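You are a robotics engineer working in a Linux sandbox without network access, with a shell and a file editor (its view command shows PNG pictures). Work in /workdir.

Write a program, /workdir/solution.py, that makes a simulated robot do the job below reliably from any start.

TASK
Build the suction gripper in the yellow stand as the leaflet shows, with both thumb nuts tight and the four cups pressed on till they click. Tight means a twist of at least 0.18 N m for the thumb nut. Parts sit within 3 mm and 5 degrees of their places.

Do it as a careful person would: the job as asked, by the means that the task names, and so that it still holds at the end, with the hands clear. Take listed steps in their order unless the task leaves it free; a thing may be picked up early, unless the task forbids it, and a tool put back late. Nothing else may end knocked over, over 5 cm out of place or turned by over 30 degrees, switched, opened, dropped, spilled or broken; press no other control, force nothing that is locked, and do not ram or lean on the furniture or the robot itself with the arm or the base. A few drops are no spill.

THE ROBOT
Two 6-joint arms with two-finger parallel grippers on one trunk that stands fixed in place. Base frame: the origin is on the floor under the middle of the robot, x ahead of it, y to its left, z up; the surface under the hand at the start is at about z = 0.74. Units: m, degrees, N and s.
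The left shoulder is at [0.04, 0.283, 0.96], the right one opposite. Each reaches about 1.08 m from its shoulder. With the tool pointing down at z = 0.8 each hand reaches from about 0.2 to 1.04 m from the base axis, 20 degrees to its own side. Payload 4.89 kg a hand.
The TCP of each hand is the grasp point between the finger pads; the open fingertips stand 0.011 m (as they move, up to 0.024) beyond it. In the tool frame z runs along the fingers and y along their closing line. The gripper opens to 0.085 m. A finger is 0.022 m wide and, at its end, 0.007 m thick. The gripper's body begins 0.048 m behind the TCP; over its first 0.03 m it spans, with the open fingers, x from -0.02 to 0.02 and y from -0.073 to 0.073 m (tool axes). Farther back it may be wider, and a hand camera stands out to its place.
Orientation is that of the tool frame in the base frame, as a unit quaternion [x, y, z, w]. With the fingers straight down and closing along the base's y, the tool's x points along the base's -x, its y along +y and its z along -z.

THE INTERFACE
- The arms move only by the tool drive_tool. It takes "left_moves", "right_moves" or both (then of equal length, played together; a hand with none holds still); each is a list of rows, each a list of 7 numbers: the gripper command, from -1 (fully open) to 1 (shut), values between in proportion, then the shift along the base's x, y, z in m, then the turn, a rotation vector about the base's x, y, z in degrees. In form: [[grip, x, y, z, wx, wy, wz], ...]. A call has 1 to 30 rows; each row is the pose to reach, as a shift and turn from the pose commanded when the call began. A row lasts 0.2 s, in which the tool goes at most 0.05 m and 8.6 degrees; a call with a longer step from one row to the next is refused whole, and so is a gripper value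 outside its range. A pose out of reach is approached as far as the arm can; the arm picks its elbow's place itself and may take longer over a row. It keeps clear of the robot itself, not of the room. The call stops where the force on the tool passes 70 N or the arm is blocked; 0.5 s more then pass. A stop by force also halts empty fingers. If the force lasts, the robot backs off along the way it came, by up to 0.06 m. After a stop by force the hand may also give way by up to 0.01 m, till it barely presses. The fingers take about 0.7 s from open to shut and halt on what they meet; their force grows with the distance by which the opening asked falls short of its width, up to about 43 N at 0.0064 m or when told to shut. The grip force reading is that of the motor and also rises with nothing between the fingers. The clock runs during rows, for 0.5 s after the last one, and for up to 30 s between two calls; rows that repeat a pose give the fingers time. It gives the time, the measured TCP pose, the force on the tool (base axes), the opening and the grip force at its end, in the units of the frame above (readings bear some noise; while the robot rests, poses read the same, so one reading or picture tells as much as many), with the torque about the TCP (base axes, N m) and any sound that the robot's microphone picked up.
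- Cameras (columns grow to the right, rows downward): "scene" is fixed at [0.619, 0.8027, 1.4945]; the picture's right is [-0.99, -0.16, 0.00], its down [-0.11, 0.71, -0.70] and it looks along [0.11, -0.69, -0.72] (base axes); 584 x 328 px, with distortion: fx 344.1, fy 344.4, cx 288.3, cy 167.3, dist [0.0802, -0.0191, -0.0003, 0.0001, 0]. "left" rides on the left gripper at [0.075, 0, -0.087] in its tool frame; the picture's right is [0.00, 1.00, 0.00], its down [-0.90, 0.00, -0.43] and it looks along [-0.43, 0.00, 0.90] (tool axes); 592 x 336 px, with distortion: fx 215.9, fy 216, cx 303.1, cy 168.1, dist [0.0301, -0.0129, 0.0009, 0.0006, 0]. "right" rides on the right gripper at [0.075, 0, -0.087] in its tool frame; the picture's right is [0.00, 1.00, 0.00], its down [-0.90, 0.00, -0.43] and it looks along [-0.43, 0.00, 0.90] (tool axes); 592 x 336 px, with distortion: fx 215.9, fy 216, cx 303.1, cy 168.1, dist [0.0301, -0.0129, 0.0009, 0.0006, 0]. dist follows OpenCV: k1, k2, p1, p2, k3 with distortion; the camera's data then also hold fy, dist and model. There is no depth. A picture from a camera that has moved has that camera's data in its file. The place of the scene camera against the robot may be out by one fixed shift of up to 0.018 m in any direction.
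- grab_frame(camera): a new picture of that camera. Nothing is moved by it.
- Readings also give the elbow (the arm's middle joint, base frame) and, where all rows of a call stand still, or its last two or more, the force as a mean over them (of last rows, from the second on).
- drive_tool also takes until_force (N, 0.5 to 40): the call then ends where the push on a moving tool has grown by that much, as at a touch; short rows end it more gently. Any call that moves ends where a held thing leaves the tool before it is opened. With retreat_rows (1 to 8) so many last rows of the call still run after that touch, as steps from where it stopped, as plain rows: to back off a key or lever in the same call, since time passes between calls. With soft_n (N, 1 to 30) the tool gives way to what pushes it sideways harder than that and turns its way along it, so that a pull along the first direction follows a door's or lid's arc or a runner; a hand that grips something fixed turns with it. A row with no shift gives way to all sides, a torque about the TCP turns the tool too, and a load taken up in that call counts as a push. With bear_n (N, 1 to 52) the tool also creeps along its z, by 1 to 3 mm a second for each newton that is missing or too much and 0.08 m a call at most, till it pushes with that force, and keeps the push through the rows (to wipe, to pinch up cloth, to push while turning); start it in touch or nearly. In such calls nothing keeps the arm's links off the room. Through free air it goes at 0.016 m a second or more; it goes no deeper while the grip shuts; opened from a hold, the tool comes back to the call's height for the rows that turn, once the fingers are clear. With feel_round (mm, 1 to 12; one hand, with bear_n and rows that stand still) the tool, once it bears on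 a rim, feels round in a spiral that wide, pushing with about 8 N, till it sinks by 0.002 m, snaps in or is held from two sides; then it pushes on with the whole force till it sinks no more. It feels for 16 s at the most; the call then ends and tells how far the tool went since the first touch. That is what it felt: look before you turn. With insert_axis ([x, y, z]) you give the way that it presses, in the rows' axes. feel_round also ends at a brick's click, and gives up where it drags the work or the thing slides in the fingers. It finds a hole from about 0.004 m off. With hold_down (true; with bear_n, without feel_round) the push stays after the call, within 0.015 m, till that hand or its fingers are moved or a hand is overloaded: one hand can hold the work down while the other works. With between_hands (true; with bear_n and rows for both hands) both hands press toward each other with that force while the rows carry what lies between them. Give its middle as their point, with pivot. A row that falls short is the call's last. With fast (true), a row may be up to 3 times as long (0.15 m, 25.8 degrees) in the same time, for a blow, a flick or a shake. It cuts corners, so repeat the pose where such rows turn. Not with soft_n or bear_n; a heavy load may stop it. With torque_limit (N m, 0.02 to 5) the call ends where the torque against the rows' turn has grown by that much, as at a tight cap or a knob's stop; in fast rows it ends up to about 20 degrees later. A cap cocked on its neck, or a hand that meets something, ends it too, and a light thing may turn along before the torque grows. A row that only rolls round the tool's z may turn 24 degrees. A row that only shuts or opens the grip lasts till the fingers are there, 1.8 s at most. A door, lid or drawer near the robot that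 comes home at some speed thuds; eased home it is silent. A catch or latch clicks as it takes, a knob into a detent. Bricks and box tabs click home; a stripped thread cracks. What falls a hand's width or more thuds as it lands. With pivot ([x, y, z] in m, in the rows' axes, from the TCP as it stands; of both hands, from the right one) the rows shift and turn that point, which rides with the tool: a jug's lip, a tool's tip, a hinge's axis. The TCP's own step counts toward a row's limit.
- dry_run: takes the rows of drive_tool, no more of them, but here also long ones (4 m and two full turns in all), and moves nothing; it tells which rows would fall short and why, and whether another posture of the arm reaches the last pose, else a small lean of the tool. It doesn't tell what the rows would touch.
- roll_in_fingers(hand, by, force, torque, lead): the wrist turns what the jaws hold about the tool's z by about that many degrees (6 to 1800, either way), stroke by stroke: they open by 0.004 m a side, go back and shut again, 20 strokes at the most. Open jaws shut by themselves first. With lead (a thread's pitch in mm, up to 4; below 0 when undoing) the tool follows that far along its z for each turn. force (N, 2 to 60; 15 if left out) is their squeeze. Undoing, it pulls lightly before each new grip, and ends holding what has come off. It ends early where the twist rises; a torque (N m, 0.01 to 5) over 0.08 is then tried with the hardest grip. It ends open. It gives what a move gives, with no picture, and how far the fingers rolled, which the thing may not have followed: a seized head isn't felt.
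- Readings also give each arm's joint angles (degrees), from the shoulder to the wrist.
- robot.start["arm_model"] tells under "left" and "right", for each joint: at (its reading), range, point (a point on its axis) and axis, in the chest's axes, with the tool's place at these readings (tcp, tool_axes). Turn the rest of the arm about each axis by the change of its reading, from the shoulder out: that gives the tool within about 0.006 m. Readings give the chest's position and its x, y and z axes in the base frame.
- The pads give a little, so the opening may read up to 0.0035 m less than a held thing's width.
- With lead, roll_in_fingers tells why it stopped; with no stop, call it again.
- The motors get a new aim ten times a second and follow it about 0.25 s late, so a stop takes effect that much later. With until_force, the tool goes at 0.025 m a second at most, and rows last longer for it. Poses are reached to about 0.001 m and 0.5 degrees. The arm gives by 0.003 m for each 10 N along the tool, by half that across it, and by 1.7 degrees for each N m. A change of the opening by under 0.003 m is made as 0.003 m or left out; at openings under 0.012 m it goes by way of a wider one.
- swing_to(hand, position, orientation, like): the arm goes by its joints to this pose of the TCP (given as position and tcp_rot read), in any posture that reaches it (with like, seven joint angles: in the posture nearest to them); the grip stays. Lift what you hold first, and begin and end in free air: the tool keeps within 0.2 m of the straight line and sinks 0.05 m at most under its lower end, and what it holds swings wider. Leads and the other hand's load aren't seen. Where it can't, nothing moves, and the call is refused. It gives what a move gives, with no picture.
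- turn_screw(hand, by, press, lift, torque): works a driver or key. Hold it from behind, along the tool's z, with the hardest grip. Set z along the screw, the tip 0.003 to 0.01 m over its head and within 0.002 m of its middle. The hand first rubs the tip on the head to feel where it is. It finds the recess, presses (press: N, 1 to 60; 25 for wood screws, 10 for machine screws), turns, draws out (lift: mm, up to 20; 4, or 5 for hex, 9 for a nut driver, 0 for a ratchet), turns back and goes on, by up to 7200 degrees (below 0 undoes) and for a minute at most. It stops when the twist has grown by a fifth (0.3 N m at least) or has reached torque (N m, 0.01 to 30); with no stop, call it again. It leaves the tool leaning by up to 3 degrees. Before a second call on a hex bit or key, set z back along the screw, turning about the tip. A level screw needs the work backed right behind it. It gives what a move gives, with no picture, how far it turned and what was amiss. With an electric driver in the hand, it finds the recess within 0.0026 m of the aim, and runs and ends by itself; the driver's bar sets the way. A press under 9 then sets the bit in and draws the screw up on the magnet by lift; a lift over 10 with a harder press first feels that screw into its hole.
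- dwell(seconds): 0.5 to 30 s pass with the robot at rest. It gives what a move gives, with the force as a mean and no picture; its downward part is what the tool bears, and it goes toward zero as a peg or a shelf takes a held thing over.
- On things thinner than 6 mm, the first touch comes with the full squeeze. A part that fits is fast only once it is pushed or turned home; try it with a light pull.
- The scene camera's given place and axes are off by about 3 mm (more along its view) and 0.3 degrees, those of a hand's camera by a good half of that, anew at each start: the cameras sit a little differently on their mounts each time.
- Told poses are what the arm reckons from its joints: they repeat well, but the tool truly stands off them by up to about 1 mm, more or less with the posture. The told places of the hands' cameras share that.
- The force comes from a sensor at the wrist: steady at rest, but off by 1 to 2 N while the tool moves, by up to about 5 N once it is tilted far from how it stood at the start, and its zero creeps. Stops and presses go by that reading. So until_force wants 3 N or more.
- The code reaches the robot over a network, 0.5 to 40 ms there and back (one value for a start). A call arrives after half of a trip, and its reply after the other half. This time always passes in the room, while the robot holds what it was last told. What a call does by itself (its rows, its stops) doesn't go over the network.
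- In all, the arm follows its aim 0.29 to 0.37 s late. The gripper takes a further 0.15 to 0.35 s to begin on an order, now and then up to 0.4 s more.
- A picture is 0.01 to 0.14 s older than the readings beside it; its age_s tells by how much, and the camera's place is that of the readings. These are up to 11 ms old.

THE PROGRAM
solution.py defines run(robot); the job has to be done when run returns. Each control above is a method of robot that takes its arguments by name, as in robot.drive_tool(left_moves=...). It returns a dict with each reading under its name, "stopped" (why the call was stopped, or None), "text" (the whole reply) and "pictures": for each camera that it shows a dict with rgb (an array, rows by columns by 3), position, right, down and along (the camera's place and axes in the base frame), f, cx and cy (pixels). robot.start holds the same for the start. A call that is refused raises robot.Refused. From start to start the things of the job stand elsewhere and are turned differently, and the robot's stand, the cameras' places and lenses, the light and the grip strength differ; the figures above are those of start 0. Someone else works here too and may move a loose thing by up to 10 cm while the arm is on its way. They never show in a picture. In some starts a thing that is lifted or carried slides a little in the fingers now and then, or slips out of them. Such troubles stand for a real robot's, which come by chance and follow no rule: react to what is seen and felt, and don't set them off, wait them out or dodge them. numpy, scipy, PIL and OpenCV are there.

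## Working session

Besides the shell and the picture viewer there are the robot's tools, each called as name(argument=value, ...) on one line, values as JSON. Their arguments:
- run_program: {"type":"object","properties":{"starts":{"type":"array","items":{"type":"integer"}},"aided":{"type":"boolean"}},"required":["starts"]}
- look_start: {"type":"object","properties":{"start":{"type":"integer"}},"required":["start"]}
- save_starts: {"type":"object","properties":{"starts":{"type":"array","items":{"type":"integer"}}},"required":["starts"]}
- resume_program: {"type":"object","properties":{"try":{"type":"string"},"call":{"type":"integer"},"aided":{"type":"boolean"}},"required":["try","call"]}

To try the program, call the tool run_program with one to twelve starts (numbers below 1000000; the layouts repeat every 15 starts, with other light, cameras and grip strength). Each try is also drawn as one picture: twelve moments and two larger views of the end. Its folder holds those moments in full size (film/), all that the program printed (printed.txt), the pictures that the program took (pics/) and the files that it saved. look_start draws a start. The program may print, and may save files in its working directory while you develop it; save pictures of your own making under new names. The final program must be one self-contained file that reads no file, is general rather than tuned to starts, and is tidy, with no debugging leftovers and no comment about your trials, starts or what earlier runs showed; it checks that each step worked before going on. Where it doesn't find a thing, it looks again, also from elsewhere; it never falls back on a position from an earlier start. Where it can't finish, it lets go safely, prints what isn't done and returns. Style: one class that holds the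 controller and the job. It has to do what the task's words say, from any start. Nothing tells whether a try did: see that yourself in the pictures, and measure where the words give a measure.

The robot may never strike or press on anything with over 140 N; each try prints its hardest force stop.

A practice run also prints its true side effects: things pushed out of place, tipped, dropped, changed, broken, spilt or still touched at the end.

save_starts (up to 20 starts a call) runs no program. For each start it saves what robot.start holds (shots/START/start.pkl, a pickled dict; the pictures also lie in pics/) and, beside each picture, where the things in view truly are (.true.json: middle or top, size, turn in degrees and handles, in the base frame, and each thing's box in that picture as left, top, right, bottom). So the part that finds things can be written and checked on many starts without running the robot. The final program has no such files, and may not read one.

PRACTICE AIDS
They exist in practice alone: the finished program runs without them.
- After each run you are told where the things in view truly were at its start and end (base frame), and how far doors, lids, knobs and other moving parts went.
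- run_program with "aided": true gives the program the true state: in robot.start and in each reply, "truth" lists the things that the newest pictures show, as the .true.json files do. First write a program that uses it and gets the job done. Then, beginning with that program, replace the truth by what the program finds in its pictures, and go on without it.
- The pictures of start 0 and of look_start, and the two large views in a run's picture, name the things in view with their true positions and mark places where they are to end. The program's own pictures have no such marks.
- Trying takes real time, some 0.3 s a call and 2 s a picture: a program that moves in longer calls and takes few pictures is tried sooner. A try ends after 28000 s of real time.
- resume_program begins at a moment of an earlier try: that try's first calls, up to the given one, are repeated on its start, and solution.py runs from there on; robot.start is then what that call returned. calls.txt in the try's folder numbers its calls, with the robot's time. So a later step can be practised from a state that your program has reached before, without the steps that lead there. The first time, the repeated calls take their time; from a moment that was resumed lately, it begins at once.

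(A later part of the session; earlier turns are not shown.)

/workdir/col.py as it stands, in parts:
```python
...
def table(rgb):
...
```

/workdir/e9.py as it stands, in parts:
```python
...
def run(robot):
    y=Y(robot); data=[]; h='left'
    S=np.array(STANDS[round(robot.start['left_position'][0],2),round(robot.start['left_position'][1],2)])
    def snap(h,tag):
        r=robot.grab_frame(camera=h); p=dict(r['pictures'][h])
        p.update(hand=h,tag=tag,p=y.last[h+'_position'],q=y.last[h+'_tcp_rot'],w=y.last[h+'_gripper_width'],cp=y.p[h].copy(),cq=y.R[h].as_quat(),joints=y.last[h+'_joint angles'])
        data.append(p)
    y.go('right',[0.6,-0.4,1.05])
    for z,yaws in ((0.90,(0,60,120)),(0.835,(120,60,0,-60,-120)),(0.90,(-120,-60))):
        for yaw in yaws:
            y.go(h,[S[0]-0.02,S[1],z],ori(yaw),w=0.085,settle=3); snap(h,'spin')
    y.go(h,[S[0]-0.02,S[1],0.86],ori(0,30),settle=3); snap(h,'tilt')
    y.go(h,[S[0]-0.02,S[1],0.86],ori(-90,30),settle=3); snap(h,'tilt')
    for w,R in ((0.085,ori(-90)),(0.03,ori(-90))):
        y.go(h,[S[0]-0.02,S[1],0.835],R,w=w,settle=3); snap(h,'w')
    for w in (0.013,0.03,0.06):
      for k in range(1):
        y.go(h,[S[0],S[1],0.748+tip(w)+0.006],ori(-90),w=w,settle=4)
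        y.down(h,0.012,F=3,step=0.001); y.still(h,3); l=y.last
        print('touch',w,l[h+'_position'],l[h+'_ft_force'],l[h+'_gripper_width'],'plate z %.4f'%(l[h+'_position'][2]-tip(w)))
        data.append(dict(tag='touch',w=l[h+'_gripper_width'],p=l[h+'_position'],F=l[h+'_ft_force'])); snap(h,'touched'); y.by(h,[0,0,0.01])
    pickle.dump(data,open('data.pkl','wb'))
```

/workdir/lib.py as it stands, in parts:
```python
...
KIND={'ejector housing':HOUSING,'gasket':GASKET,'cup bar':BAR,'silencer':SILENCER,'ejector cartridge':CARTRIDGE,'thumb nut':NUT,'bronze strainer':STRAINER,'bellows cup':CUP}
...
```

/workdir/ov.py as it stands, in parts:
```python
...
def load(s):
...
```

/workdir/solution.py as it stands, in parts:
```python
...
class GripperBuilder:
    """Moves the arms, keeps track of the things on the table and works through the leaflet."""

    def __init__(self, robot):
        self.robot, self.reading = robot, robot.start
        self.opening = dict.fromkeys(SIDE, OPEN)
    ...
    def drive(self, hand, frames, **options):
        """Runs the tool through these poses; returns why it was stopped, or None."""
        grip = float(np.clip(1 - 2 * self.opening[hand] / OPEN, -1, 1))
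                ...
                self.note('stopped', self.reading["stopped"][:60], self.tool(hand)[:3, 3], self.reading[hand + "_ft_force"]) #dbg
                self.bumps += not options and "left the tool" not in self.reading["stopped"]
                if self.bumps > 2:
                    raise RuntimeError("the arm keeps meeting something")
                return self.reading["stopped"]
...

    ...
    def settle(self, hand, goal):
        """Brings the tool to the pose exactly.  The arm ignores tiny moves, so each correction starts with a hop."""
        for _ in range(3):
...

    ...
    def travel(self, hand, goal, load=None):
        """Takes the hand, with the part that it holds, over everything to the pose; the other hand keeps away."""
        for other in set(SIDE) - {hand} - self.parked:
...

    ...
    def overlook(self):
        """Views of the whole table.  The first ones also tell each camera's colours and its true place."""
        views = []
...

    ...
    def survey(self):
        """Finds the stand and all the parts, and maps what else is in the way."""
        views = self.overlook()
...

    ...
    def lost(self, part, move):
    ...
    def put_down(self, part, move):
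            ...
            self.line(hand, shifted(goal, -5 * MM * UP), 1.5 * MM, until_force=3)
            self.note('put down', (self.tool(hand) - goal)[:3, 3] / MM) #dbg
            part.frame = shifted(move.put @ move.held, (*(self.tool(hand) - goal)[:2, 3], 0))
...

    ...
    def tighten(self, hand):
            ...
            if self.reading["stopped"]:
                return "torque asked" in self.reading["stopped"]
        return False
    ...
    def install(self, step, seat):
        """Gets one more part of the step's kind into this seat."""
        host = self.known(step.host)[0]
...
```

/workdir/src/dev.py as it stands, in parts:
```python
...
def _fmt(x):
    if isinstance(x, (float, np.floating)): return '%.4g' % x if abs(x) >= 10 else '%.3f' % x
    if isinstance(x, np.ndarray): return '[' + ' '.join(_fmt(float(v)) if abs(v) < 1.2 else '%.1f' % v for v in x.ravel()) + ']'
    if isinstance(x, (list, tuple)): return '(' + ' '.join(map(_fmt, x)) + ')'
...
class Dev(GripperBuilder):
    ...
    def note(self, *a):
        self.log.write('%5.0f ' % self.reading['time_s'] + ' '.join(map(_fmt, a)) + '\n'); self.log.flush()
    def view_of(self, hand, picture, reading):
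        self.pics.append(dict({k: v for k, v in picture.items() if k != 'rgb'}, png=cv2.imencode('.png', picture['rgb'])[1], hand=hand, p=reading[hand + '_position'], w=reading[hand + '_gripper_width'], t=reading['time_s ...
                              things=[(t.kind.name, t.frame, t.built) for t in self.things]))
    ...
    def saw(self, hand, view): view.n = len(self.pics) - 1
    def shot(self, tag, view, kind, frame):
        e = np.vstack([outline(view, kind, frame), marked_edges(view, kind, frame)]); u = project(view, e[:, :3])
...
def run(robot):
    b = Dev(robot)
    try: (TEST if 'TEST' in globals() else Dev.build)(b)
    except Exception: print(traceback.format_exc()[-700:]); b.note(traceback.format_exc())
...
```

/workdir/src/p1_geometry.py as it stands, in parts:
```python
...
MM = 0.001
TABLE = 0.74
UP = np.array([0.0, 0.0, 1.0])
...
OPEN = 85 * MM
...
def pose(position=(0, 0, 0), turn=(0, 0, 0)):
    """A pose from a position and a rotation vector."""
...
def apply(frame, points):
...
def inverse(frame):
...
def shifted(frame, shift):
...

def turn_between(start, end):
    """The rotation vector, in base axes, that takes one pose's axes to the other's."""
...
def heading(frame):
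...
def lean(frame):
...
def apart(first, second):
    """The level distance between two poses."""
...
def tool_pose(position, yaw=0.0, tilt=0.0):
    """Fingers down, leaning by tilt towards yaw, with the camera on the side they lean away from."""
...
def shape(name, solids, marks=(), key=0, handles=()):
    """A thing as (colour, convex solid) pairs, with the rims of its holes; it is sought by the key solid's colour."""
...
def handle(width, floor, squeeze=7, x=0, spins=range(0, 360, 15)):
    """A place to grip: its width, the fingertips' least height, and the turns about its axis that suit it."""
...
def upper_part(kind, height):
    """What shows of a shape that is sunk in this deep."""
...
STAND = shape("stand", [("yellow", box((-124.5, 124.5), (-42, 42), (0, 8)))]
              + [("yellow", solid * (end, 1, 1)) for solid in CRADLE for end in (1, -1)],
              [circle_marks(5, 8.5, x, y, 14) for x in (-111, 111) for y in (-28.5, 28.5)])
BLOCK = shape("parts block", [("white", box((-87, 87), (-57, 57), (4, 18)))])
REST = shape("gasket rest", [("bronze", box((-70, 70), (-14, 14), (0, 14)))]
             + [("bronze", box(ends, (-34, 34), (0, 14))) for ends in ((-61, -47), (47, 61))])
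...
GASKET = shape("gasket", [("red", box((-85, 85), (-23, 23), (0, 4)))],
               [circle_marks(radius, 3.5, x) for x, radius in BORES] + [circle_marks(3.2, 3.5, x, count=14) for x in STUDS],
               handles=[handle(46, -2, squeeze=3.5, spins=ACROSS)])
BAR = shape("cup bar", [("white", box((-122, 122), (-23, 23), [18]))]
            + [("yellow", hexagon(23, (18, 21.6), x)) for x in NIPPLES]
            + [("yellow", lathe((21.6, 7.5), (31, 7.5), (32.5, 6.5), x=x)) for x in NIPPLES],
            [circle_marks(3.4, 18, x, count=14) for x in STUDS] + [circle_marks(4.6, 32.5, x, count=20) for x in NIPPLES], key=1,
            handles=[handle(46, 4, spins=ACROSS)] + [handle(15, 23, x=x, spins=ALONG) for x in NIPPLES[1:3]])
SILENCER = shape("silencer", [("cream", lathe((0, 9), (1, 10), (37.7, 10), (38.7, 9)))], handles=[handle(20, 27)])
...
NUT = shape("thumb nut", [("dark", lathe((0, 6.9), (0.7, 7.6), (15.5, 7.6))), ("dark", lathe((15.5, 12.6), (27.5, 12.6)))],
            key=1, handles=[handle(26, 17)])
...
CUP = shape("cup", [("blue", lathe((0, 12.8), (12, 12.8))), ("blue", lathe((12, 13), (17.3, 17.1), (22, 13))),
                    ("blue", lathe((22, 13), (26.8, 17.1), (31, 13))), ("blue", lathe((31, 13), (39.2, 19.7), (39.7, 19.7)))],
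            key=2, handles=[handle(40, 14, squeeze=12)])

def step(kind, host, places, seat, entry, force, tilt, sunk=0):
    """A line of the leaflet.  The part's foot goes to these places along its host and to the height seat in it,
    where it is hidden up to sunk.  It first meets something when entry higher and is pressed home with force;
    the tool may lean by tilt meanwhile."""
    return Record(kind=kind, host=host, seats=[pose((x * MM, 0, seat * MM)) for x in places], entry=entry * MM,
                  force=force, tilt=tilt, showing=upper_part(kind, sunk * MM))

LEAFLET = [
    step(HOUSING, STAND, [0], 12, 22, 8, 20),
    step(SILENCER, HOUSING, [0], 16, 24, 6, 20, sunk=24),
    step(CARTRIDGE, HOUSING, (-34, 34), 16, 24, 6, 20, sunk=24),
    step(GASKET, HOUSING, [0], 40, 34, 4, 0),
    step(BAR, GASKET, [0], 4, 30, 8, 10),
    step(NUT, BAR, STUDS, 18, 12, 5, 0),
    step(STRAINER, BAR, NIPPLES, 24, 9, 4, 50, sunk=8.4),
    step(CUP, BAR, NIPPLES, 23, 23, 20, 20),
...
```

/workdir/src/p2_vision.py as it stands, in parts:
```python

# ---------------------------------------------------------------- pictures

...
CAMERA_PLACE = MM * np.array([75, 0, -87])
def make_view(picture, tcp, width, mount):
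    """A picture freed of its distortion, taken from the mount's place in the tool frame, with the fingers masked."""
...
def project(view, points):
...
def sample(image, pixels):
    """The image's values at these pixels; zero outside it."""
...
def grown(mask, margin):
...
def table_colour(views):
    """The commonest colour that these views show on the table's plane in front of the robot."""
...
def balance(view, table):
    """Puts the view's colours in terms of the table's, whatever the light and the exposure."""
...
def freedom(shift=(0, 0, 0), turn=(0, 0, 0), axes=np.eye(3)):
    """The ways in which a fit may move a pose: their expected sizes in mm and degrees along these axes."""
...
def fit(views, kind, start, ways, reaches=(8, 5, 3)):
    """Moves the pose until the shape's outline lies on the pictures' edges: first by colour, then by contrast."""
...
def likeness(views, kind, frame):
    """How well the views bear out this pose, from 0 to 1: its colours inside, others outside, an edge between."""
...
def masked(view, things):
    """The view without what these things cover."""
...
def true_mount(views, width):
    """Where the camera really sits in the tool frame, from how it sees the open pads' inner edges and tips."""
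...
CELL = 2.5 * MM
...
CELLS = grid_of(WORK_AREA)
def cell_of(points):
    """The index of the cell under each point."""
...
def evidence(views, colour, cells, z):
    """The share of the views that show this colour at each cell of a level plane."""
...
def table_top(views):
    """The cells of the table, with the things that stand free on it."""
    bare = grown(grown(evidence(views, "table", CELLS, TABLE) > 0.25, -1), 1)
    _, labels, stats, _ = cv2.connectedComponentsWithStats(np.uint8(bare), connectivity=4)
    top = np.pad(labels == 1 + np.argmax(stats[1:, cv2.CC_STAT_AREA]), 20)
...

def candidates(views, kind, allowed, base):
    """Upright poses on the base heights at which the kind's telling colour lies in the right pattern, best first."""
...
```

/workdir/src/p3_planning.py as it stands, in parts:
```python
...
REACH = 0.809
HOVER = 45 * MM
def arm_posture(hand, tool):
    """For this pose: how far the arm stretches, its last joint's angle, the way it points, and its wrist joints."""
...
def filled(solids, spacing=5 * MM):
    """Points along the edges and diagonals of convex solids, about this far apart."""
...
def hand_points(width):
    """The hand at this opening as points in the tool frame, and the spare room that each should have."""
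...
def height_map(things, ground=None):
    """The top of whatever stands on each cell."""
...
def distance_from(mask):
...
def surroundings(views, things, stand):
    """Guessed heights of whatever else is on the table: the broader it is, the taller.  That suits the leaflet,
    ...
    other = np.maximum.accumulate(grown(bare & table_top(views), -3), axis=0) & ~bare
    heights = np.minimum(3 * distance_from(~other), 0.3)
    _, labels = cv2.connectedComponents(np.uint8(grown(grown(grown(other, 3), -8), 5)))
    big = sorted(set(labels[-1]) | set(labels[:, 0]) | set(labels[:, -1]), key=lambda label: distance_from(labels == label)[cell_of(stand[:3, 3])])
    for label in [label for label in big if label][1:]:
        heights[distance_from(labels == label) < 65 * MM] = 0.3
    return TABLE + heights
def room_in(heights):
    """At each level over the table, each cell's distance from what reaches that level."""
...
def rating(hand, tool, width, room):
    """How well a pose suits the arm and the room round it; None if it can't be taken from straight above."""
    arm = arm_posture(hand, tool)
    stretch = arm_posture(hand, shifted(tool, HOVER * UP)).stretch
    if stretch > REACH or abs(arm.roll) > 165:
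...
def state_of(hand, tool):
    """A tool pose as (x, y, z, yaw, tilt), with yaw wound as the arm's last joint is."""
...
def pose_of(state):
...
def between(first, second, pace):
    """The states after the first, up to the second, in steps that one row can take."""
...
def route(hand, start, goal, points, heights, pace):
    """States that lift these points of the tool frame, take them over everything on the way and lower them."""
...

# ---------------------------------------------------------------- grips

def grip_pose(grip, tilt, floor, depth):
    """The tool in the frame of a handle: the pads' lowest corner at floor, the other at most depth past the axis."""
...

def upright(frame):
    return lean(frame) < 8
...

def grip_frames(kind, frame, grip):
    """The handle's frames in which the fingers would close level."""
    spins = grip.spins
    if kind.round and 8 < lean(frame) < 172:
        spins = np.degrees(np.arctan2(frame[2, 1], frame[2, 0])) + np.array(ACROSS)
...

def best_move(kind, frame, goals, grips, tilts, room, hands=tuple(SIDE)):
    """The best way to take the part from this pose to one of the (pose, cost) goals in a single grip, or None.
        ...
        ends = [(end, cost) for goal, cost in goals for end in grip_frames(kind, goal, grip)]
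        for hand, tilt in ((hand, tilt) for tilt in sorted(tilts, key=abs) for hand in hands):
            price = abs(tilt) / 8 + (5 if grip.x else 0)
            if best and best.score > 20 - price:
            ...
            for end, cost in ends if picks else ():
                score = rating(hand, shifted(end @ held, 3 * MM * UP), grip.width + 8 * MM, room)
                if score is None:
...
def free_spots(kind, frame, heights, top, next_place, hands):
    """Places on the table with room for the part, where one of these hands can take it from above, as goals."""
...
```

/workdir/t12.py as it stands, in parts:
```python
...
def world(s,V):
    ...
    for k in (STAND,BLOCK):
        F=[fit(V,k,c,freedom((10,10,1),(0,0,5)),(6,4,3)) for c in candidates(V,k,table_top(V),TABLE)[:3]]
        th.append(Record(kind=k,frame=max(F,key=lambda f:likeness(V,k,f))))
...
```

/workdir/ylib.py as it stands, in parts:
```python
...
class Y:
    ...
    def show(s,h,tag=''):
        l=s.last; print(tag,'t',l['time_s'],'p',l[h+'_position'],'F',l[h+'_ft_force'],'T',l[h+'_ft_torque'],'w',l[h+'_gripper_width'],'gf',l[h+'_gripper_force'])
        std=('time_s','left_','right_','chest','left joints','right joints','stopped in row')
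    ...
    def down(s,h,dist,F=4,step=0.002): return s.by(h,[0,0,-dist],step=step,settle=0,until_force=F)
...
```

```bash
cd /workdir; cat > src/p4_builder.py <<'E'


# ---------------------------------------------------------------- the robot at work

# Poses (x, y, z, yaw, tilt) from which the hand cameras overlook the table, and where an idle hand waits.
OVERLOOK = {"left": [(0.715, 0.45, 0.953, 0, 0), (0.88, 0.45, 0.984, 0, 20), (0.86, 0.132, 0.987, -10, 22), (0.715, 0.15, 0.953, 0, 0)],
            "right": [(0.715, -0.3, 0.953, 0, 0), (0.88, -0.3, 0.984, 0, 20), (0.86, -0.062, 0.987, 10, 22), (0.715, -0.08, 0.953, 0, 0)]}
PARKED = {hand: (0.58, 0.45 * side, 1.05, 0, 0) for hand, side in SIDE.items()}
HINT, LIKELY, SURE = 0.07, 0.25, 0.45
HOME = 2.5 * MM
NUT_TORQUE, NUT_PITCH, NUT_THREAD = 0.25, 1.0, 8 * MM


class Stuck(Exception):
    """The job can't be taken any further."""


class GripperBuilder:
    """Moves the arms, keeps track of the things on the table and works through the leaflet."""

    def __init__(self, robot):
        self.robot, self.reading = robot, robot.start
        self.opening = dict.fromkeys(SIDE, OPEN)
        self.mount = dict.fromkeys(SIDE, CAMERA_PLACE)
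        self.table_colour = {}
        self.parked, self.bumps, self.holding = set(), 0, None
        self.things, self.built = [], []
        self.top = np.ones(CELLS.shape[:2], bool)
        self.ground = height_map([]) + 0.1

    # -------------------------------------------------------- moving

    def tool(self, hand):
        frame = pose(self.reading[hand + "_position"])
        frame[:3, :3] = Rotation.from_quat(self.reading[hand + "_tcp_rot"]).as_matrix()
        return frame

    def width(self, hand):
        return self.reading[hand + "_gripper_width"]

    def drive(self, hand, frames, **options):
        """Runs the tool through these poses; returns why it was stopped, or None."""
        grip = float(np.clip(1 - 2 * self.opening[hand] / OPEN, -1, 1))
        for first in range(0, len(frames), 22):
            here = self.tool(hand)
            rows = [[grip, *(frame - here)[:3, 3].tolist(), *turn_between(here, frame).tolist()] for frame in frames[first:first + 22]]
            self.reading = self.robot.drive_tool(**{hand + "_moves": rows}, **options)
            stopped = self.reading["stopped"]
            if stopped:
                if not options: self.note('STOPPED', stopped[14:90], self.tool(hand)[:3, 3], self.reading[hand + "_ft_force"]) #dbg
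                self.bumps += not options and "left the tool" not in stopped
                if self.bumps > 2:
                    raise Stuck("the arm keeps meeting something")
                return stopped
        return None

    def follow(self, hand, states, **options):
        return self.drive(hand, [pose_of(state) for state in [*states, states[-1]]], **options)

    def line(self, hand, goal, pace=0.02, **options):
        return self.follow(hand, between(state_of(hand, self.tool(hand)), state_of(hand, goal), pace), **options)

    def rise(self, hand, height=HOVER):
        return self.line(hand, raised(self.tool(hand), height))

    def settle(self, hand, goal):
        """Brings the tool to the pose exactly.  The arm ignores tiny moves, so each correction starts with a hop."""
        stopped = self.line(hand, goal)
        for _ in range(2):
            if not stopped and apart(self.tool(hand), goal) > 0.3 * MM:
                stopped = self.line(hand, raised(goal, 6 * MM)) or self.line(hand, goal)
        return stopped

    def jaws(self, hand, opening):
        self.opening[hand] = opening
        self.drive(hand, [self.tool(hand)])

    def park(self, hand):
        self.parked, self.opening[hand] = set(SIDE), OPEN
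        self.travel(hand, pose_of(PARKED[hand]))

    def travel(self, hand, goal, load=None):
        """Takes the hand, with the part that it holds, over everything to the pose; the other hand keeps away."""
        for other in set(SIDE) - {hand} - self.parked:
            self.park(other)
        self.parked = set(SIDE) - {hand}
        points = np.vstack([hand_points(round(width, 3))[0] for width in (self.width(hand), self.opening[hand])])
        if load:
            points = np.vstack([points, apply(load.held, filled(load.kind.solids, 10 * MM))])
        return self.follow(hand, route(hand, self.tool(hand), goal, points, self.heights(load), 0.03 if load else 0.04))

    # -------------------------------------------------------- looking

    def known(self, kind=None):
        return [thing for thing in self.things if thing.frame is not None and (kind is None or thing.kind is kind)]

    def heights(self, without=None):
        return height_map([thing for thing in self.known() if thing is not without], self.ground)

    def look(self, hand):
        picture = self.robot.grab_frame(camera=hand)["pictures"][hand]
        view = make_view(picture, self.tool(hand)[:3, 3], self.width(hand), self.mount[hand])
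        if hand in self.table_colour:
            balance(view, self.table_colour[hand])
        self.saw(hand, picture, view) #dbg
        return view

    def overlook(self):
        """Views of the whole table.  The first ones also tell each camera's colours and its true place."""
        views = []
        for hand, states in OVERLOOK.items():
            self.opening[hand], own = OPEN, []
            for state in states:
                self.travel(hand, pose_of(state))
                own.append(self.look(hand))
            if hand not in self.table_colour:
                self.table_colour[hand] = table_colour(own)
                for view in own:
                    balance(view, self.table_colour[hand])
                self.mount[hand] = true_mount(own, self.width(hand))
                for view in own:
                    view.place = apply(view.tool, self.mount[hand])
            views += own
        return views

    def inspect(self, place, distance):
        """Views of a place from two sides."""
        hand = min(SIDE, key=lambda hand: arm_posture(hand, tool_pose(place)).stretch)
        self.opening[hand], views = OPEN, []
        for yaw in (-50, 50):
            tool = viewpoint(hand, place, yaw, distance)
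            points = apply(tool, hand_points(OPEN)[0])
            self.travel(hand, raised(tool, max((self.heights()[cell_of(points)] - points[:, 2]).max() + 20 * MM, 0)))
            views.append(self.look(hand))
        return views

    def find(self, views, kind, allowed, fallen=False):
        """(likeness, pose) of what may be things of this kind that aren't known yet, the likeliest first."""
        taken, found = [middle(kind, thing.frame) for thing in self.known(kind)], []
        for score, frame in sightings(views, kind, allowed, height_map(self.known()), taken, fallen):
            if score > HINT and is_new(kind, frame, taken):
                if score > 0.2: self.note('  found', kind.name, score, middle(kind, frame), lean(frame)) #dbg
                taken.append(middle(kind, frame))
                found.append((score, frame))
        return found

    def spot(self, part, views, allowed, fallen=True):
        """Tries to find the part in these views, with a closer look at each place where they only hint at it."""
        enough = SURE if part.kind.round else LIKELY
        for score, frame in self.find(views, part.kind, allowed & (self.ground < TABLE + 0.09), fallen)[:3]:
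            if score < enough + 0.1:
                place = middle(part.kind, frame)
                closer = self.inspect(place, 0.16 + part.kind.size[0] / 2)
                score, frame = (self.find(closer, part.kind, within(place, 0.03), fallen) + [(0, None)])[0]
            if score > enough - 0.1:
                part.frame = frame
                self.note('spotted', part.kind.name, score, middle(part.kind, frame), lean(frame)) #dbg
                return True
        return False

    def search(self, part, place):
        """Looks for a part round a place, then over the whole table, then patch by patch from close up."""
        part.frame, place = None, np.r_[place[:2], TABLE]
        self.note('SEARCH', part.kind.name, place) #dbg
        if self.spot(part, self.inspect(place, 0.25), self.top & within(place, 0.18)) or self.spot(part, self.overlook(), self.top):
            return
        patches = CELLS[44::64, 32::64][self.top[44::64, 32::64]]
        for patch in sorted(patches, key=lambda patch: np.linalg.norm(patch - place[:2])):
            if self.spot(part, self.inspect(np.r_[patch, TABLE], 0.2), self.top & within(patch, 0.13)):
                return
        raise Stuck("no " + part.kind.name + " is to be seen")

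    def survey(self):
        """Finds the stand and all the parts, and maps what else is in the way."""
        views = self.overlook()
        self.top = table_top(views)
        stand = Record(kind=STAND, frame=None)
        self.things.append(stand)
        self.built.append(stand)
        stand.frame = next((frame for score, frame in self.find(views, STAND, self.top) if score > LIKELY), None)
        if stand.frame is None:
            self.search(stand, CELLS[self.top].mean(axis=0))
        self.top = grown(self.top, 2) & within(stand.frame[:3, 3], 0.55)
        for kind, count in sorted([(BLOCK, 1)] + [(step.kind, len(step.seats)) for step in LEAFLET], key=lambda pair: pair[0].round):
            frames = [frame for score, frame in self.find(views, kind, self.top) if score > (SURE if kind.round else LIKELY)]
            self.things += [Record(kind=kind, frame=frame) for frame in (frames + [None] * count)[:count]]
        self.things += [Record(kind=REST, frame=raised(gasket.frame, -REST.height)) for gasket in self.known(GASKET)]
        self.ground = surroundings(views, self.known(), stand.frame)
        close = self.inspect(stand.frame[:3, 3], 0.2)
        stand.frame = fit(close, STAND, stand.frame, freedom((3, 3, 0), (0, 0, 1.5)), (5, 3))
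        for part in self.things:
            if part.frame is None and part.kind.handles:
                if not (self.spot(part, close, within(stand.frame[:3, 3], 0.13), False) or self.spot(part, views, self.top, False)):
                    self.search(part, stand.frame[:3, 3])
        self.ground = surroundings(views, self.known(), stand.frame)

    # -------------------------------------------------------- handling

    def holds(self, move):
        return move.grip.width - move.grip.squeeze + MM < self.width(move.hand) < move.grip.width + 4 * MM

    def pick(self, part, move):
        """Has a last look at the part and grasps it; if it isn't where it was thought to be, finds it again."""
        hand, grip, kind = move.hand, move.grip, part.kind
        self.opening[hand] = grip.width + 14 * MM
        self.travel(hand, raised(move.pick, HOVER))
        view = self.look(hand)
        frame = fit([view], kind, part.frame, resting_ways(kind, part.frame, 6))
        self.note('hover', likeness([view], kind, frame), (frame - part.frame)[:2, 3] / MM, turn_between(part.frame, frame)[2]); self.shot('hover', view, kind, frame) #dbg
        if likeness([view], kind, frame) > LIKELY:
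            part.frame, goal = frame, frame @ inverse(move.held)
            if apart(goal, move.pick) > 5 * MM:
                return False
            self.line(hand, raised(goal, HOVER - 8 * MM))
            if not self.line(hand, goal, 5 * MM, until_force=8):
                self.jaws(hand, grip.width - grip.squeeze)
                self.note('grip', self.width(hand) / MM, self.reading[hand + "_gripper_force"], (self.tool(hand) - goal)[:3, 3] / MM) #dbg
                if self.holds(move):
                    view = self.look(hand)
                    across = view.tool[:3, 1]
                    frame = shifted(frame, across * ((view.tool - goal)[:3, 3] @ across))
                    part.frame = fit([view], kind, frame, freedom((2, 0, 0), axes=np.c_[np.cross(across, UP), across, UP]), (4, 3))
                    part.held, self.holding = inverse(view.tool) @ part.frame, move
                    self.note('held', likeness([view], kind, part.frame), (part.held - move.held)[:3, 3] / MM); self.shot('held', view, kind, part.frame) #dbg
                    return True
            else: self.note('BLOCKED', (self.tool(hand) - goal)[:3, 3] / MM) #dbg
            self.let_go(move)
        self.search(part, middle(kind, part.frame))
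        return False

    def let_go(self, move):
        self.jaws(move.hand, max(move.grip.width + 8 * MM, self.opening[move.hand]))
        self.holding = None
        self.rise(move.hand)

    def carry(self, part, move, target, height):
        """Brings the part this high over its target and sees how it now sits in the fingers.
        Returns the tool pose that would put it there, or None if it was lost."""
        hand, kind = move.hand, part.kind
        if self.travel(hand, raised(target @ inverse(part.held), height), part) or not self.holds(move):
            self.note('LOST', kind.name, self.width(hand) / MM, 'thud' in self.reading["text"]) #dbg
            return None
        view = self.look(hand)
        frame = fit([view], kind, view.tool @ part.held, freedom((0, 0, 5)) if kind.round else freedom((3, 3, 5), (3, 3, 5)), (8, 6, 4, 3))
        self.note('in hand', likeness([view], kind, frame), (frame - view.tool @ part.held)[:3, 3] / MM, turn_between(view.tool @ part.held, frame)); self.shot('inhand', view, kind, frame) #dbg
        part.held = inverse(view.tool) @ frame
        return target @ inverse(part.held)

    def put_down(self, part, move, target):
        """Sets the held part down at the target; if it was lost on the way, finds it again."""
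        hand = move.hand
        goal = self.carry(part, move, target, HOVER)
        if goal is not None and not self.line(hand, raised(goal, HOVER - 6 * MM)):
            self.line(hand, raised(goal, 12 * MM), 5 * MM, until_force=3) or self.line(hand, raised(goal, -3 * MM), 1.5 * MM, until_force=3)
            self.note('put down', (self.tool(hand) - goal)[:3, 3] / MM) #dbg
        arrived = goal is not None and self.holds(move) and abs((self.tool(hand) - goal)[2, 3]) < 8 * MM
        place = middle(part.kind, self.tool(hand) @ part.held)
        self.let_go(move)
        part.frame = target
        if not arrived:
            self.search(part, place)

    def set_aside(self, part, seat):
        """Moves a part to a free spot; False if there is no way to."""
        move = plan_move(part.kind, part.frame, self.heights(part), self.top, seat)
        self.note('PLAN aside', part.kind.name, self.brief(move)) #dbg
        if move and self.pick(part, move):
            self.put_down(part, move, move.put @ move.held)
        return bool(move)

    # -------------------------------------------------------- fitting the parts

    def sight(self, step, host, move):
        """Aims the move by a look at the host from where the hand will be with the part."""
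        self.opening[move.hand] = OPEN
        self.travel(move.hand, raised(move.put, step.entry + 12 * MM))
        below = self.built[:[id(thing) for thing in self.built].index(id(host)) + 1]
        others = [Record(kind=getattr(thing, "showing", thing.kind), frame=thing.frame) for thing in self.known()
                  if thing.kind.handles and all(thing is not other for other in below)]
        view = masked(self.look(move.hand), others)
        frame = fit([view], host.kind, host.frame, freedom((3, 3, 1), (0.5, 0.5, 1.5)), (5, 3))
        seat, change = (move.put @ move.held)[:3, 3], frame @ inverse(host.frame)
        self.note('sight', likeness([view], host.kind, frame), (apply(change, seat) - seat) / MM, turn_between(host.frame, frame)); self.shot('sight', view, host.kind, frame) #dbg
        change = pose((*apply(change, seat)[:2], seat[2]), (0, 0, heading(change))) @ pose(-seat)
        host.frame, move.put = change @ host.frame, change @ move.put

    def press(self, step, move, goal):
        """Presses the held part down to the tool pose, feeling round for the way in if it meets a rim."""
        hand = move.hand

        def home():
            if step.kind is CUP:
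                return "snap" in self.reading["text"]
            return (self.tool(hand) - goal)[2, 3] < step.slack

        self.line(hand, raised(goal, -6 * MM - step.force * 0.3 * MM), 2 * MM, until_force=step.force)
        self.note('pressed', (self.tool(hand) - goal)[:3, 3] / MM, self.reading[hand + "_ft_force"], home()) #dbg
        if not home() and self.holds(move):
            self.drive(hand, [self.tool(hand)] * 4, bear_n=max(step.force + 4, 9), feel_round=4, insert_axis=[0, 0, -1])
            self.note('FELT', (self.tool(hand) - goal)[:3, 3] / MM, self.reading[hand + "_ft_force"], home(), (self.reading["stopped"] or '')[28:70]) #dbg
        return home() and self.holds(move)

    def tighten(self, part, move):
        """Takes the nut, which sits on its stud, squarely by the head and runs it down until it is tight."""
        hand = move.hand
        goal = raised(self.tool(hand), (self.tool(hand) @ (part.held - move.held))[2, 3])
        self.jaws(hand, move.grip.width + 8 * MM)
        self.line(hand, goal, 2 * MM, until_force=8)
        for _ in range(5):
            if self.quick: self.reading = self.robot.roll_in_fingers(hand=hand, by=200, force=20, torque=0.25, lead=1.0); return True #dbg
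            self.reading = self.robot.roll_in_fingers(hand=hand, by=1800, force=20, torque=NUT_TORQUE, lead=NUT_PITCH)
            self.note('rolled', self.reading["stopped"], (self.tool(hand) - goal)[:3, 3] / MM) #dbg
            if self.reading["stopped"]:
                return "torque asked" in self.reading["stopped"]
        return False

    def sits(self, part, step, target, views):
        """Whether the views show the part upright in or over its seat; if so, that becomes its pose."""
        kind = step.showing
        ways = freedom((0.4, 0.4, 4)) if kind.round else freedom((2, 2, 3), (0, 0, 1))
        frames = [fit(views, kind, raised(target, share * step.entry), ways, (5, 3)) for share in (0, 0.5, 1)]
        score, frame = max(((likeness(views, kind, frame), frame) for frame in frames), key=lambda pair: pair[0])
        self.note('sits', score, (frame - target)[:3, 3] / MM); self.shot('sits', views[0], kind, frame) #dbg
        part.frame = frame if score > LIKELY else part.frame
        return score > LIKELY

    def insert(self, part, step, move):
        """Puts the held part into its seat and checks that it is home."""
        hand, kind, target = move.hand, part.kind, move.put @ move.held
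        if apart(part.frame, target) < 1.5 * MM and upright(part.frame) and (part.frame - target)[2, 3] < step.entry:
            goal = raised(self.tool(hand), (target - part.frame)[2, 3])
        else:
            goal = self.carry(part, move, target, step.entry + 22 * MM)
            if goal is not None and self.settle(hand, raised(goal, step.entry + 5 * MM)):
                goal = None
        fast = goal is not None and self.press(step, move, goal)
        if goal is not None and not fast and self.holds(move):
            self.put_down(part, move, part.frame)
            return False
        if fast and kind is NUT:
            fast = self.tighten(part, move)
        place = middle(kind, self.tool(hand) @ part.held)
        self.let_go(move)
        near = np.linalg.norm((place - target[:3, 3])[:2]) < 0.04
        if not (near and (self.sits(part, step, target, [self.look(hand)]) or self.sits(part, step, target, self.inspect(target[:3, 3], 0.17)))):
            self.search(part, place)
        if self.quick and kind is NUT and fast: part.frame = target #dbg
        home = np.linalg.norm((part.frame - target)[:3, 3]) < (HOME + 2 * MM if fast else HOME) and upright(part.frame)
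        return home and (fast or kind not in (NUT, CUP))

    def loose(self, kind=None):
        return [thing for thing in self.known(kind) if thing.kind.handles and all(thing is not other for other in self.built)]

    def install(self, step, seat):
        """Gets one more part of the step's kind into this seat."""
        host = self.known(step.host)[0]
        for _ in range(20):
            target = host.frame @ seat
            parts = sorted(self.loose(step.kind), key=lambda part: (part.frame[2, 3] < TABLE + 0.03, -part.frame[1, 3]))
            part, move = next(((part, move) for part in parts
                               for move in [plan_move(part.kind, part.frame, self.heights(part), self.top, target, step)] if move), (parts[0], None))
            self.note('PLAN', step.kind.name, self.brief(move)) #dbg
            if not move:
                neighbours = [other for other in self.loose() if other is not part and apart(other.frame, part.frame) < 0.13]
                if not any(self.set_aside(other, target) for other in sorted(neighbours, key=lambda other: apart(other.frame, part.frame))):
                    raise Stuck("the hand can't get at the " + step.kind.name)
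            elif not move.final:
                if self.pick(part, move):
                    self.put_down(part, move, move.put @ move.held)
            else:
                self.sight(step, host, move)
                if self.pick(part, move) and self.insert(part, step, move):
                    part.frame = raised(part.frame, (target - part.frame)[2, 3]) if not part.kind.round else host.frame @ seat
                    part.showing = step.showing
                    self.built.append(part)
                    return
        raise Stuck("the " + step.kind.name + " won't go home")

    # -------------------------------------------------------- the job

    def clear_stand(self):
        """Takes small parts out of the housing's place."""
        stand = self.known(STAND)[0].frame
        for _ in range(12):
            strays = [part for part in self.loose() if part.kind.round
                      and np.all(np.abs(apply(inverse(stand), middle(part.kind, part.frame))[:2]) < (0.1, 0.04))]
            if not strays:
                return
            if not any(self.set_aside(part, stand) for part in strays):
                break
        raise Stuck("the stand can't be cleared")

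    def build(self):
        self.survey()
        self.clear_stand()
        for step in LEAFLET:
            host = self.known(step.host)[0]
            for seat in sorted(step.seats, key=lambda seat: -(host.frame @ seat)[1, 3]):
                self.install(step, seat)

    def finish(self):
        """Sets down whatever is still held and takes both hands clear."""
        self.bumps = 0
        if self.holding:
            self.line(self.holding.hand, raised(self.tool(self.holding.hand), -0.3), 5 * MM, until_force=4)
            self.let_go(self.holding)
        for hand in set(SIDE) - self.parked:
            self.park(hand)

    def work(self):
        for task in (self.build, self.finish):
            try:
                task()
            except (Stuck, self.robot.Refused) as reason:
                print("Stopped:", reason)
        for step in LEAFLET:
            missing = len(step.seats) - sum(part.kind is step.kind for part in self.built)
            if missing:
                print(f"Not done: {missing} x {step.kind.name}")


def run(robot):
    GripperBuilder(robot).work()
E
python3 - <<'E'
p='/workdir/src/p1_geometry.py'; s=open(p).read()
s=s.replace('''def turn_between(start''','''def raised(frame, height):
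    return shifted(frame, height * UP)


def turn_between(start''')
s=s.replace("def step(kind, host, places, seat, entry, force, tilt, sunk=0):","def step(kind, host, places, seat, entry, force, tilt, sunk=0, slack=2.5):")
s=s.replace('''It first meets something when entry higher and is pressed home with force;
    the tool may lean by tilt meanwhile."""''','''It first meets something when entry higher, and is pressed with force to within
    slack of its seat; the tool may lean by tilt meanwhile."""''')
s=s.replace("showing=upper_part(kind, sunk * MM))","showing=upper_part(kind, sunk * MM), slack=slack * MM)")
s=s.replace("40, 34, 4, 0)","40, 34, 4, 0, slack=7)").replace("18, 12, 5, 0)","18, 12, 5, 0, slack=8)").replace("24, 9, 4, 50,","24, 9, 4, 20,").replace("handle(46, -2, squeeze=3.5","handle(46, -5, squeeze=3.5")
open(p,'w').write(s)
p='/workdir/src/p2_vision.py'; s=open(p).read()
a=s.index('def candidates')
s=s[:a]+'''def within(place, radius):
    return np.linalg.norm(CELLS - place[:2], axis=2) < radius


def candidates(views, kind, allowed, base, level):
    """Upright poses on the base heights at which the kind's telling colour, at this level over them, lies in
    the right pattern; best first."""
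    solids = kind.solids[1:5] if kind is BAR else [kind.solids[kind.key]]
    base = np.broadcast_to(base, allowed.shape)
    shown = evidence(views, kind.colours[kind.key], CELLS, base + level)
    half = int(np.linalg.norm(kind.size) / CELL) + 6
    yaws = [0] if kind.round else np.arange(0, 180, 4)
    fits = []
    for yaw in yaws:
        mask = np.zeros((2 * half + 1,) * 2, np.uint8)
        for solid in solids:
            corners = apply(pose(turn=(0, 0, yaw)), solid)[:, 1::-1] / CELL + half
            cv2.fillConvexPoly(mask, cv2.convexHull(np.int32(np.round(corners * 8))), 1, shift=3)
        core, fringe = grown(mask, -1), grown(mask, 5) & ~grown(mask, 1)
        fits.append(cv2.filter2D(shown, -1, np.float32(core / core.sum() - fringe / fringe.sum()), borderType=cv2.BORDER_CONSTANT))
    best, turned = np.max(fits, axis=0), np.argmax(fits, axis=0)
    peaks = np.argwhere((best >= cv2.dilate(best, np.ones((7, 7)))) & (best > 0.12) & allowed)
    peaks = sorted(map(tuple, peaks), key=lambda peak: -best[peak])
    return [pose((*CELLS[peak], base[peak]), (0, 0, yaws[turned[peak]])) for peak in peaks]


def middle(kind, frame):
    return apply(frame, (0, 0, kind.height / 2))


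def lowest(kind, frame):
    return apply(frame, np.vstack(kind.solids))[:, 2].min() if kind.round else frame[2, 3]


def upright(frame):
    return lean(frame) < 8


def lying(frame):
    return 45 < lean(frame) < 135


def flipped(kind, frame):
    """The pose of the shape turned end for end in the same place."""
    return frame @ pose((0, 0, kind.height), (180, 0, 0))


def is_new(kind, frame, taken):
    return all(np.linalg.norm(middle(kind, frame) - other) > 1.5 * kind.size[1] for other in taken)


def attitudes(kind, frame):
    """The ways in which a round part may stand or lie with its key solid where it is in this upright pose."""
    key = kind.solids[kind.key].mean(axis=0)
    turns = [pose(), pose(turn=(180, 0, 0))]
    turns += [pose(turn=(0, 0, yaw)) @ pose(turn=(0, 84 if kind is CUP else 90, 0)) for yaw in range(0, 360, 30)]
    return [shifted(turn, frame[:3, 3] - (*apply(turn, key)[:2], lowest(kind, turn))) for turn in turns]


def resting_ways(kind, frame, shift, rise=0, rocking=0):
    """How a fit may move a part that rests on something: along it, round the upright, and a little up or down."""
    spin = 15 * lying(frame) if kind.round else 5
    return freedom((shift, shift, rise), (rocking, rocking, spin))


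def sightings(views, kind, allowed, floors, taken, fallen):
    """(likeness, pose) of the kind's best fits on the floors, apart from the taken places, the likeliest first."""
    key = kind.solids[kind.key]
    if kind.round:
        tries = [(floors, key[:, 2].mean())] + [(floors, key[:, 0].max())] * fallen
    else:
        tries = [(TABLE + height, key[:, 2].max()) for height in ((0, 0.02, 0.05) if fallen else [REST.height * (kind is GASKET)])]
    starts = []
    for base, level in tries:
        peaks = [start for start in candidates(views, kind, allowed, base, level) if is_new(kind, start, taken)]
        starts += peaks[:(4 if fallen else 8) if kind.round else 2]
    found = []
    for start in starts:
        showing = [view for view in views if sample(view.open, project(view, middle(kind, start)[None]))[0] > 0.5]
        showing = sorted(showing, key=lambda view: np.linalg.norm(view.place - start[:3, 3]))[:3] if kind.round and showing else views
        if kind.round:
            frames = [fit(showing, kind, frame, resting_ways(kind, frame, 10, 3), (6, 4, 3)) for frame in (attitudes(kind, start) if fallen else [start])]
        else:
            frames = [fit(showing, kind, start, resting_ways(kind, start, 10, 3 + 10 * fallen, 6 * fallen), (10, 6, 4, 3))]
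        score, frame = max(((likeness(showing, kind, frame), frame) for frame in frames), key=lambda pair: pair[0])
        found.append((score, grounded(kind, frame, floors)))
    return sorted(found, key=lambda pair: -pair[0])


def grounded(kind, frame, floors):
    """The pose set exactly on the table or on the floor under it, if it is nearly there."""
    if kind is SILENCER and lean(frame) > 135:
        frame = flipped(kind, frame)
    if not kind.round and lean(frame) < 1.5:
        frame = pose(frame[:3, 3], (0, 0, heading(frame)))
    for floor in (floors[cell_of(middle(kind, frame))], TABLE):
        if TABLE - 0.01 < lowest(kind, frame) < floor + 3 * MM and (floor == TABLE or lowest(kind, frame) > floor - 3 * MM):
            return raised(frame, floor - lowest(kind, frame))
    return frame
'''
open(p,'w').write(s)
p='/workdir/src/p3_planning.py'; s=open(p).read()
a=s.index('def upright'); b=s.index('def grip_frames'); s=s[:a]+s[b:]
s=s.replace("if kind.round and 8 < lean(frame) < 172:","if lying(frame):").replace("shifted(tool, HOVER * UP)","raised(tool, HOVER)").replace("shifted(end @ held, 3 * MM * UP)","raised(end @ held, 3 * MM)")
s=s.replace("price = abs(tilt) / 8 + (5 if grip.x else 0)","price = abs(tilt) / 8 + (5 if grip.x else 0) + (3 if depth < 1 else 0)")
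s=s.replace('''    heights = np.minimum(3 * distance_from(~other), 0.3)
    _, labels''','''    _, labels''')
s=s.replace('''    for label in [label for label in big if label][1:]:
        heights''','''    big = [label for label in big if label]
    for label in big[:1]:
        other |= cv2.fillConvexPoly(np.uint8(other), cv2.convexHull(cv2.findNonZero(np.uint8(labels == label))), 1) > 0
    heights = np.minimum(3 * distance_from(~other), 0.3)
    for label in big[1:]:
        heights''')
s=s.replace('''# ---------------------------------------------------------------- grips
''','''def viewpoint(hand, place, yaw, distance):
    """The tool pose, leaning no more than the reach asks, whose camera sees the place from about this far."""
    for tilt in range(0, 40, 5):
        tool = tool_pose((0, 0, 0), yaw, tilt)
        tool = shifted(tool, place - apply(tool, CAMERA_PLACE + distance * np.array([-0.35, 0, 0.94])))
        arm = arm_posture(hand, tool)
        if arm.stretch < REACH:
            break
    return shifted(tool, -arm.ahead * max(arm.stretch - REACH, 0))


# ---------------------------------------------------------------- grips
''')
s=s.replace("def best_move(kind, frame, goals, grips, tilts, room, hands=tuple(SIDE)):","def best_move(kind, frame, goals, grips, tilts, room):").replace("for hand in hands):\n            price","for hand in SIDE):\n            price")
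s+='''

def turning_grip(kind, from_foot):
    """The grip on a round part that lets the fingers both stand it on one end and lay it down."""
    key = kind.solids[kind.key]
    height = kind.height - key[:, 2].mean() if from_foot else key[:, 2].mean()
    return kind.handles[0], max(height - 14 * MM, 1.5 * MM), key[:, 0].max() - 1.5 * MM


def plan_move(kind, frame, heights, top, seat, step=None):
    """The move that takes the part to its seat, else one that leaves it where and how a later move can, or None."""
    room, body = room_in(heights), kind.handles[0]
    standing = upright(frame) or not kind.round
    if standing and step:
        grips = [(body, max(body.floor, TABLE + 1.2 * MM - frame[2, 3]), 1)]
        move = best_move(kind, frame, [(seat, 0)], grips, range(-step.tilt, step.tilt + 1, 10), room)
        if move:
            return Record(**vars(move), final=True)
    over_seat = tool_pose(seat[:3, 3] + (HOVER + body.floor + 27 * MM) * UP)
    hands = [hand for hand in SIDE if arm_posture(hand, over_seat).stretch < REACH] or list(SIDE)
    goals, tilts = free_spots(kind, frame, heights, top, seat, hands), range(-60, 61, 5)
    if standing:
        depths = (1, 5 * MM) if kind.round else [1]
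        grips = [(grip, max(grip.floor, 1.2 * MM), depth) for grip in kind.handles for depth in depths]
        move = best_move(kind, frame, goals, grips, range(-45, 46, 5), room)
    elif lean(frame) < 135:
        move = best_move(kind, frame, goals, [turning_grip(kind, False)], tilts, room)
    else:
        onward = [grip_pose(body, tilt, *turning_grip(kind, False)[1:]) for tilt in (-45, 45)]
        goals = [(flipped(kind, goal), cost) for spot, cost in goals for goal in attitudes(kind, spot)[2:]
                 if any(rating(hand, start @ held, body.width + 14 * MM, room)
                        for hand in SIDE for start in grip_frames(kind, goal, body) for held in onward)]
        move = best_move(kind, flipped(kind, frame), goals, [turning_grip(kind, True)], tilts, room)
        if move:
            move.held = flipped(kind, move.held)
    return move and Record(**vars(move), final=False)
'''
open(p,'w').write(s)
p='/workdir/src/dev.py'; s=open(p).read()
a=s.index('    def view_of'); b=s.index('    def shot')
s=s[:a]+'''    def saw(self, hand, picture, view):
        self.pics.append(dict({k: v for k, v in picture.items() if k != 'rgb'}, png=cv2.imencode('.png', picture['rgb'])[1], hand=hand, p=self.reading[hand + '_position'], w=self.width(hand), t=self.reading['time_s'],
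                              things=[(t.kind.name, t.frame, any(t is b for b in self.built)) for t in self.things]))
        view.n = len(self.pics) - 1
    def brief(self, move):
        if not move: return None
        f = lambda s: '(%.3f %.3f %.3f %.0f %.0f)' % tuple(s)
        return '%s %s %.1f %s>%s' % ('final' if move.final else 'stage', move.hand, move.score, f(state_of(move.hand, move.pick)), f(state_of(move.hand, move.put)))
'''+s[b:]
s=s.replace("Dev.build)(b)","Dev.work)(b)").replace("return '[' + ' '.join(_fmt(float(v)) if abs(v) < 1.2 else '%.1f' % v for v in x.ravel()) + ']'","return '[' + ' '.join(('%.3f' if 0.7 < x.ravel()[-1] < 1.1 and 0.55 < x.ravel()[0] < 1.2 else '%.1f') % v for v in x.ravel()) + ']'").replace("'%.3f' % x\n","'%.2f' % x\n")
open(p,'w').write(s)
E
cat > t13.py <<'E'
from lib import *
import time,sys
W=pickle.load(open("worlds.pkl","rb")); K={k.name:k for k in list(KIND.values())+[STAND,BLOCK,REST]}
for n in map(int,sys.argv[1:]):
    b=GripperBuilder(Record(start={})); th,b.top,b.ground=W[n]; b.things=[Record(kind=K[k],frame=f) for k,f in th]; t1=time.time(); out=[]
    stand=b.known(STAND)[0]
    def tag(m): return '%s%s%d%s'%(m.hand[0].upper() if m.final else m.hand[0],'h' if m.grip.x else '',round(state_of(m.hand,m.pick)[4]),'(%.0f)'%m.score if m.score<10 else '')
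    for p in b.known():
        if p.kind.round and np.all(np.abs(apply(inverse(stand.frame),p.frame[:3,3])[:2])<(0.1,0.04)):
            m=plan_move(p.kind,p.frame,b.heights(p),b.top,stand.frame); out.append('clear '+(tag(m) if m else 'FAIL'))
            if m: p.frame=m.put@m.held
    for st in LEAFLET:
        host=b.known(st.host)[0]; out.append('|'+st.kind.name[:4])
        for seat in sorted(st.seats,key=lambda s:-(host.frame@s)[1,3]):
            for k in range(4):
                loose=sorted(b.loose(st.kind),key=lambda p:-p.frame[1,3])
                p,m=next(((p,m) for p in loose for m in [plan_move(p.kind,p.frame,b.heights(p),b.top,host.frame@seat,st)] if m),(None,None))
                if not m: out.append('FAIL'); break
                out.append(tag(m)); p.frame=m.put@m.held
                if m.final: b.built.append(p); break
    print(n,'%.0fs'%(time.time()-t1),*out)
E
sed -i 's/for c in candidates(V,k,table_top(V),TABLE)\[:3\]/for c in candidates(V,k,table_top(V),TABLE,k.solids[0][:,2].max())[:3]/' t12.py; python3 t12.py; (python3 t13.py 1 2 3 4 5 6 7 > /tmp/a.txt & python3 t13.py 8 9 10 11 12 13 14 15 > /tmp/b.txt; wait; cat /tmp/a.txt /tmp/b.txt)
```

```text
1 1s clear l0 |hous L0 |sile L0 |cart R20 R10 |gask L0 |cup  L0 |thum L0 l20 R0 |stra L-20 L0 R10 R20 |cup r30 L0 L0 L0 R0
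2 1s |hous lh10 L-10 |sile l35 L0 |cart R10 R0 |gask L0 |cup  L0 |thum L0 R0 |stra L-20 L0 R0 R20 |cup L0 L0 R0 R0
3 1s clear l0 |hous L10 |sile L0 |cart R10 R0 |gask L0 |cup  L0 |thum L0 R0 |stra L0 R20 R0 R0 |cup R20 L10 R0 R20
4 1s |hous L20 |sile L0 |cart L20 R10 |gask L0 |cup  L0 |thum L0 l5 R0 |stra L0 L10 R10 R0 |cup L0 R20 R10 R0
5 1s |hous L10 |sile R10 |cart R10 R0 |gask L0 |cup  L0 |thum L0 l0 R0 |stra L0 L0 R10 R0 |cup R-20 R10 R0 R0
6 1s clear l0 |hous L20 |sile L0 |cart L0 R10 |gask L0 |cup  L0 |thum L0 l20 R0 |stra L0 L20 R0 R0 |cup L0 L-10(9) R10 R0
7 1s clear l0 |hous L10 |sile L10 |cart L0 L0 |gask L0 |cup  L0 |thum L0 L0 |stra L0 L0 L0 r30 L0 |cup L-10 L0 L10 R10
8 1s clear r0 |hous L0 |sile R0 |cart L0 R0 |gask L0 |cup  L0 |thum L0 l15 R0 |stra L10 L0 R10 R10 |cup L10 L0 R0 R0
9 1s |hous L20 |sile R0 |cart R20 R0 |gask L0 |cup  L0 |thum L0 R0 |stra L0 L10 R10 R0 |cup L-20 R20 R0 R0
10 1s |hous L0 |sile L10 |cart L10 L0 |gask L0 |cup  L0 |thum L0 l25 L0 |stra L20 L0 L0 L10 |cup L0 L0 L0 L0
11 1s |hous L20 |sile r25 L0 |cart R10 R0 |gask L0 |cup  L0 |thum L0 l0 R0 |stra L0 L0 R20 R0 |cup L0 R10 R0 R0
12 2s clear l0 |hous lh10 L10 |sile R0 |cart r25 L0 R20 |gask L0 |cup  L0 |thum L0 R0 |stra L10 L0 R0 R20 |cup l35 L0 L0 R0 R0
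13 1s |hous L0 |sile L0 |cart R20 R20 |gask L0 |cup  lh15 L0 |thum L0 L0 |stra L0 L0 R20 R0 |cup L0 L0 L0 R20
14 1s clear l0 |hous L0 |sile L10 |cart L0 L20 |gask L0 |cup  L0 |thum L0 L0 |stra L0 L10 L0 R10 |cup L-20 L0 L0 R10
15 1s |hous L0 |sile R20 |cart L20 L0 |gask L0 |cup  L0 |thum L0 l15 L0 |stra L10 R20(9) L0 R10 |cup L0 L0 L0 L10
```

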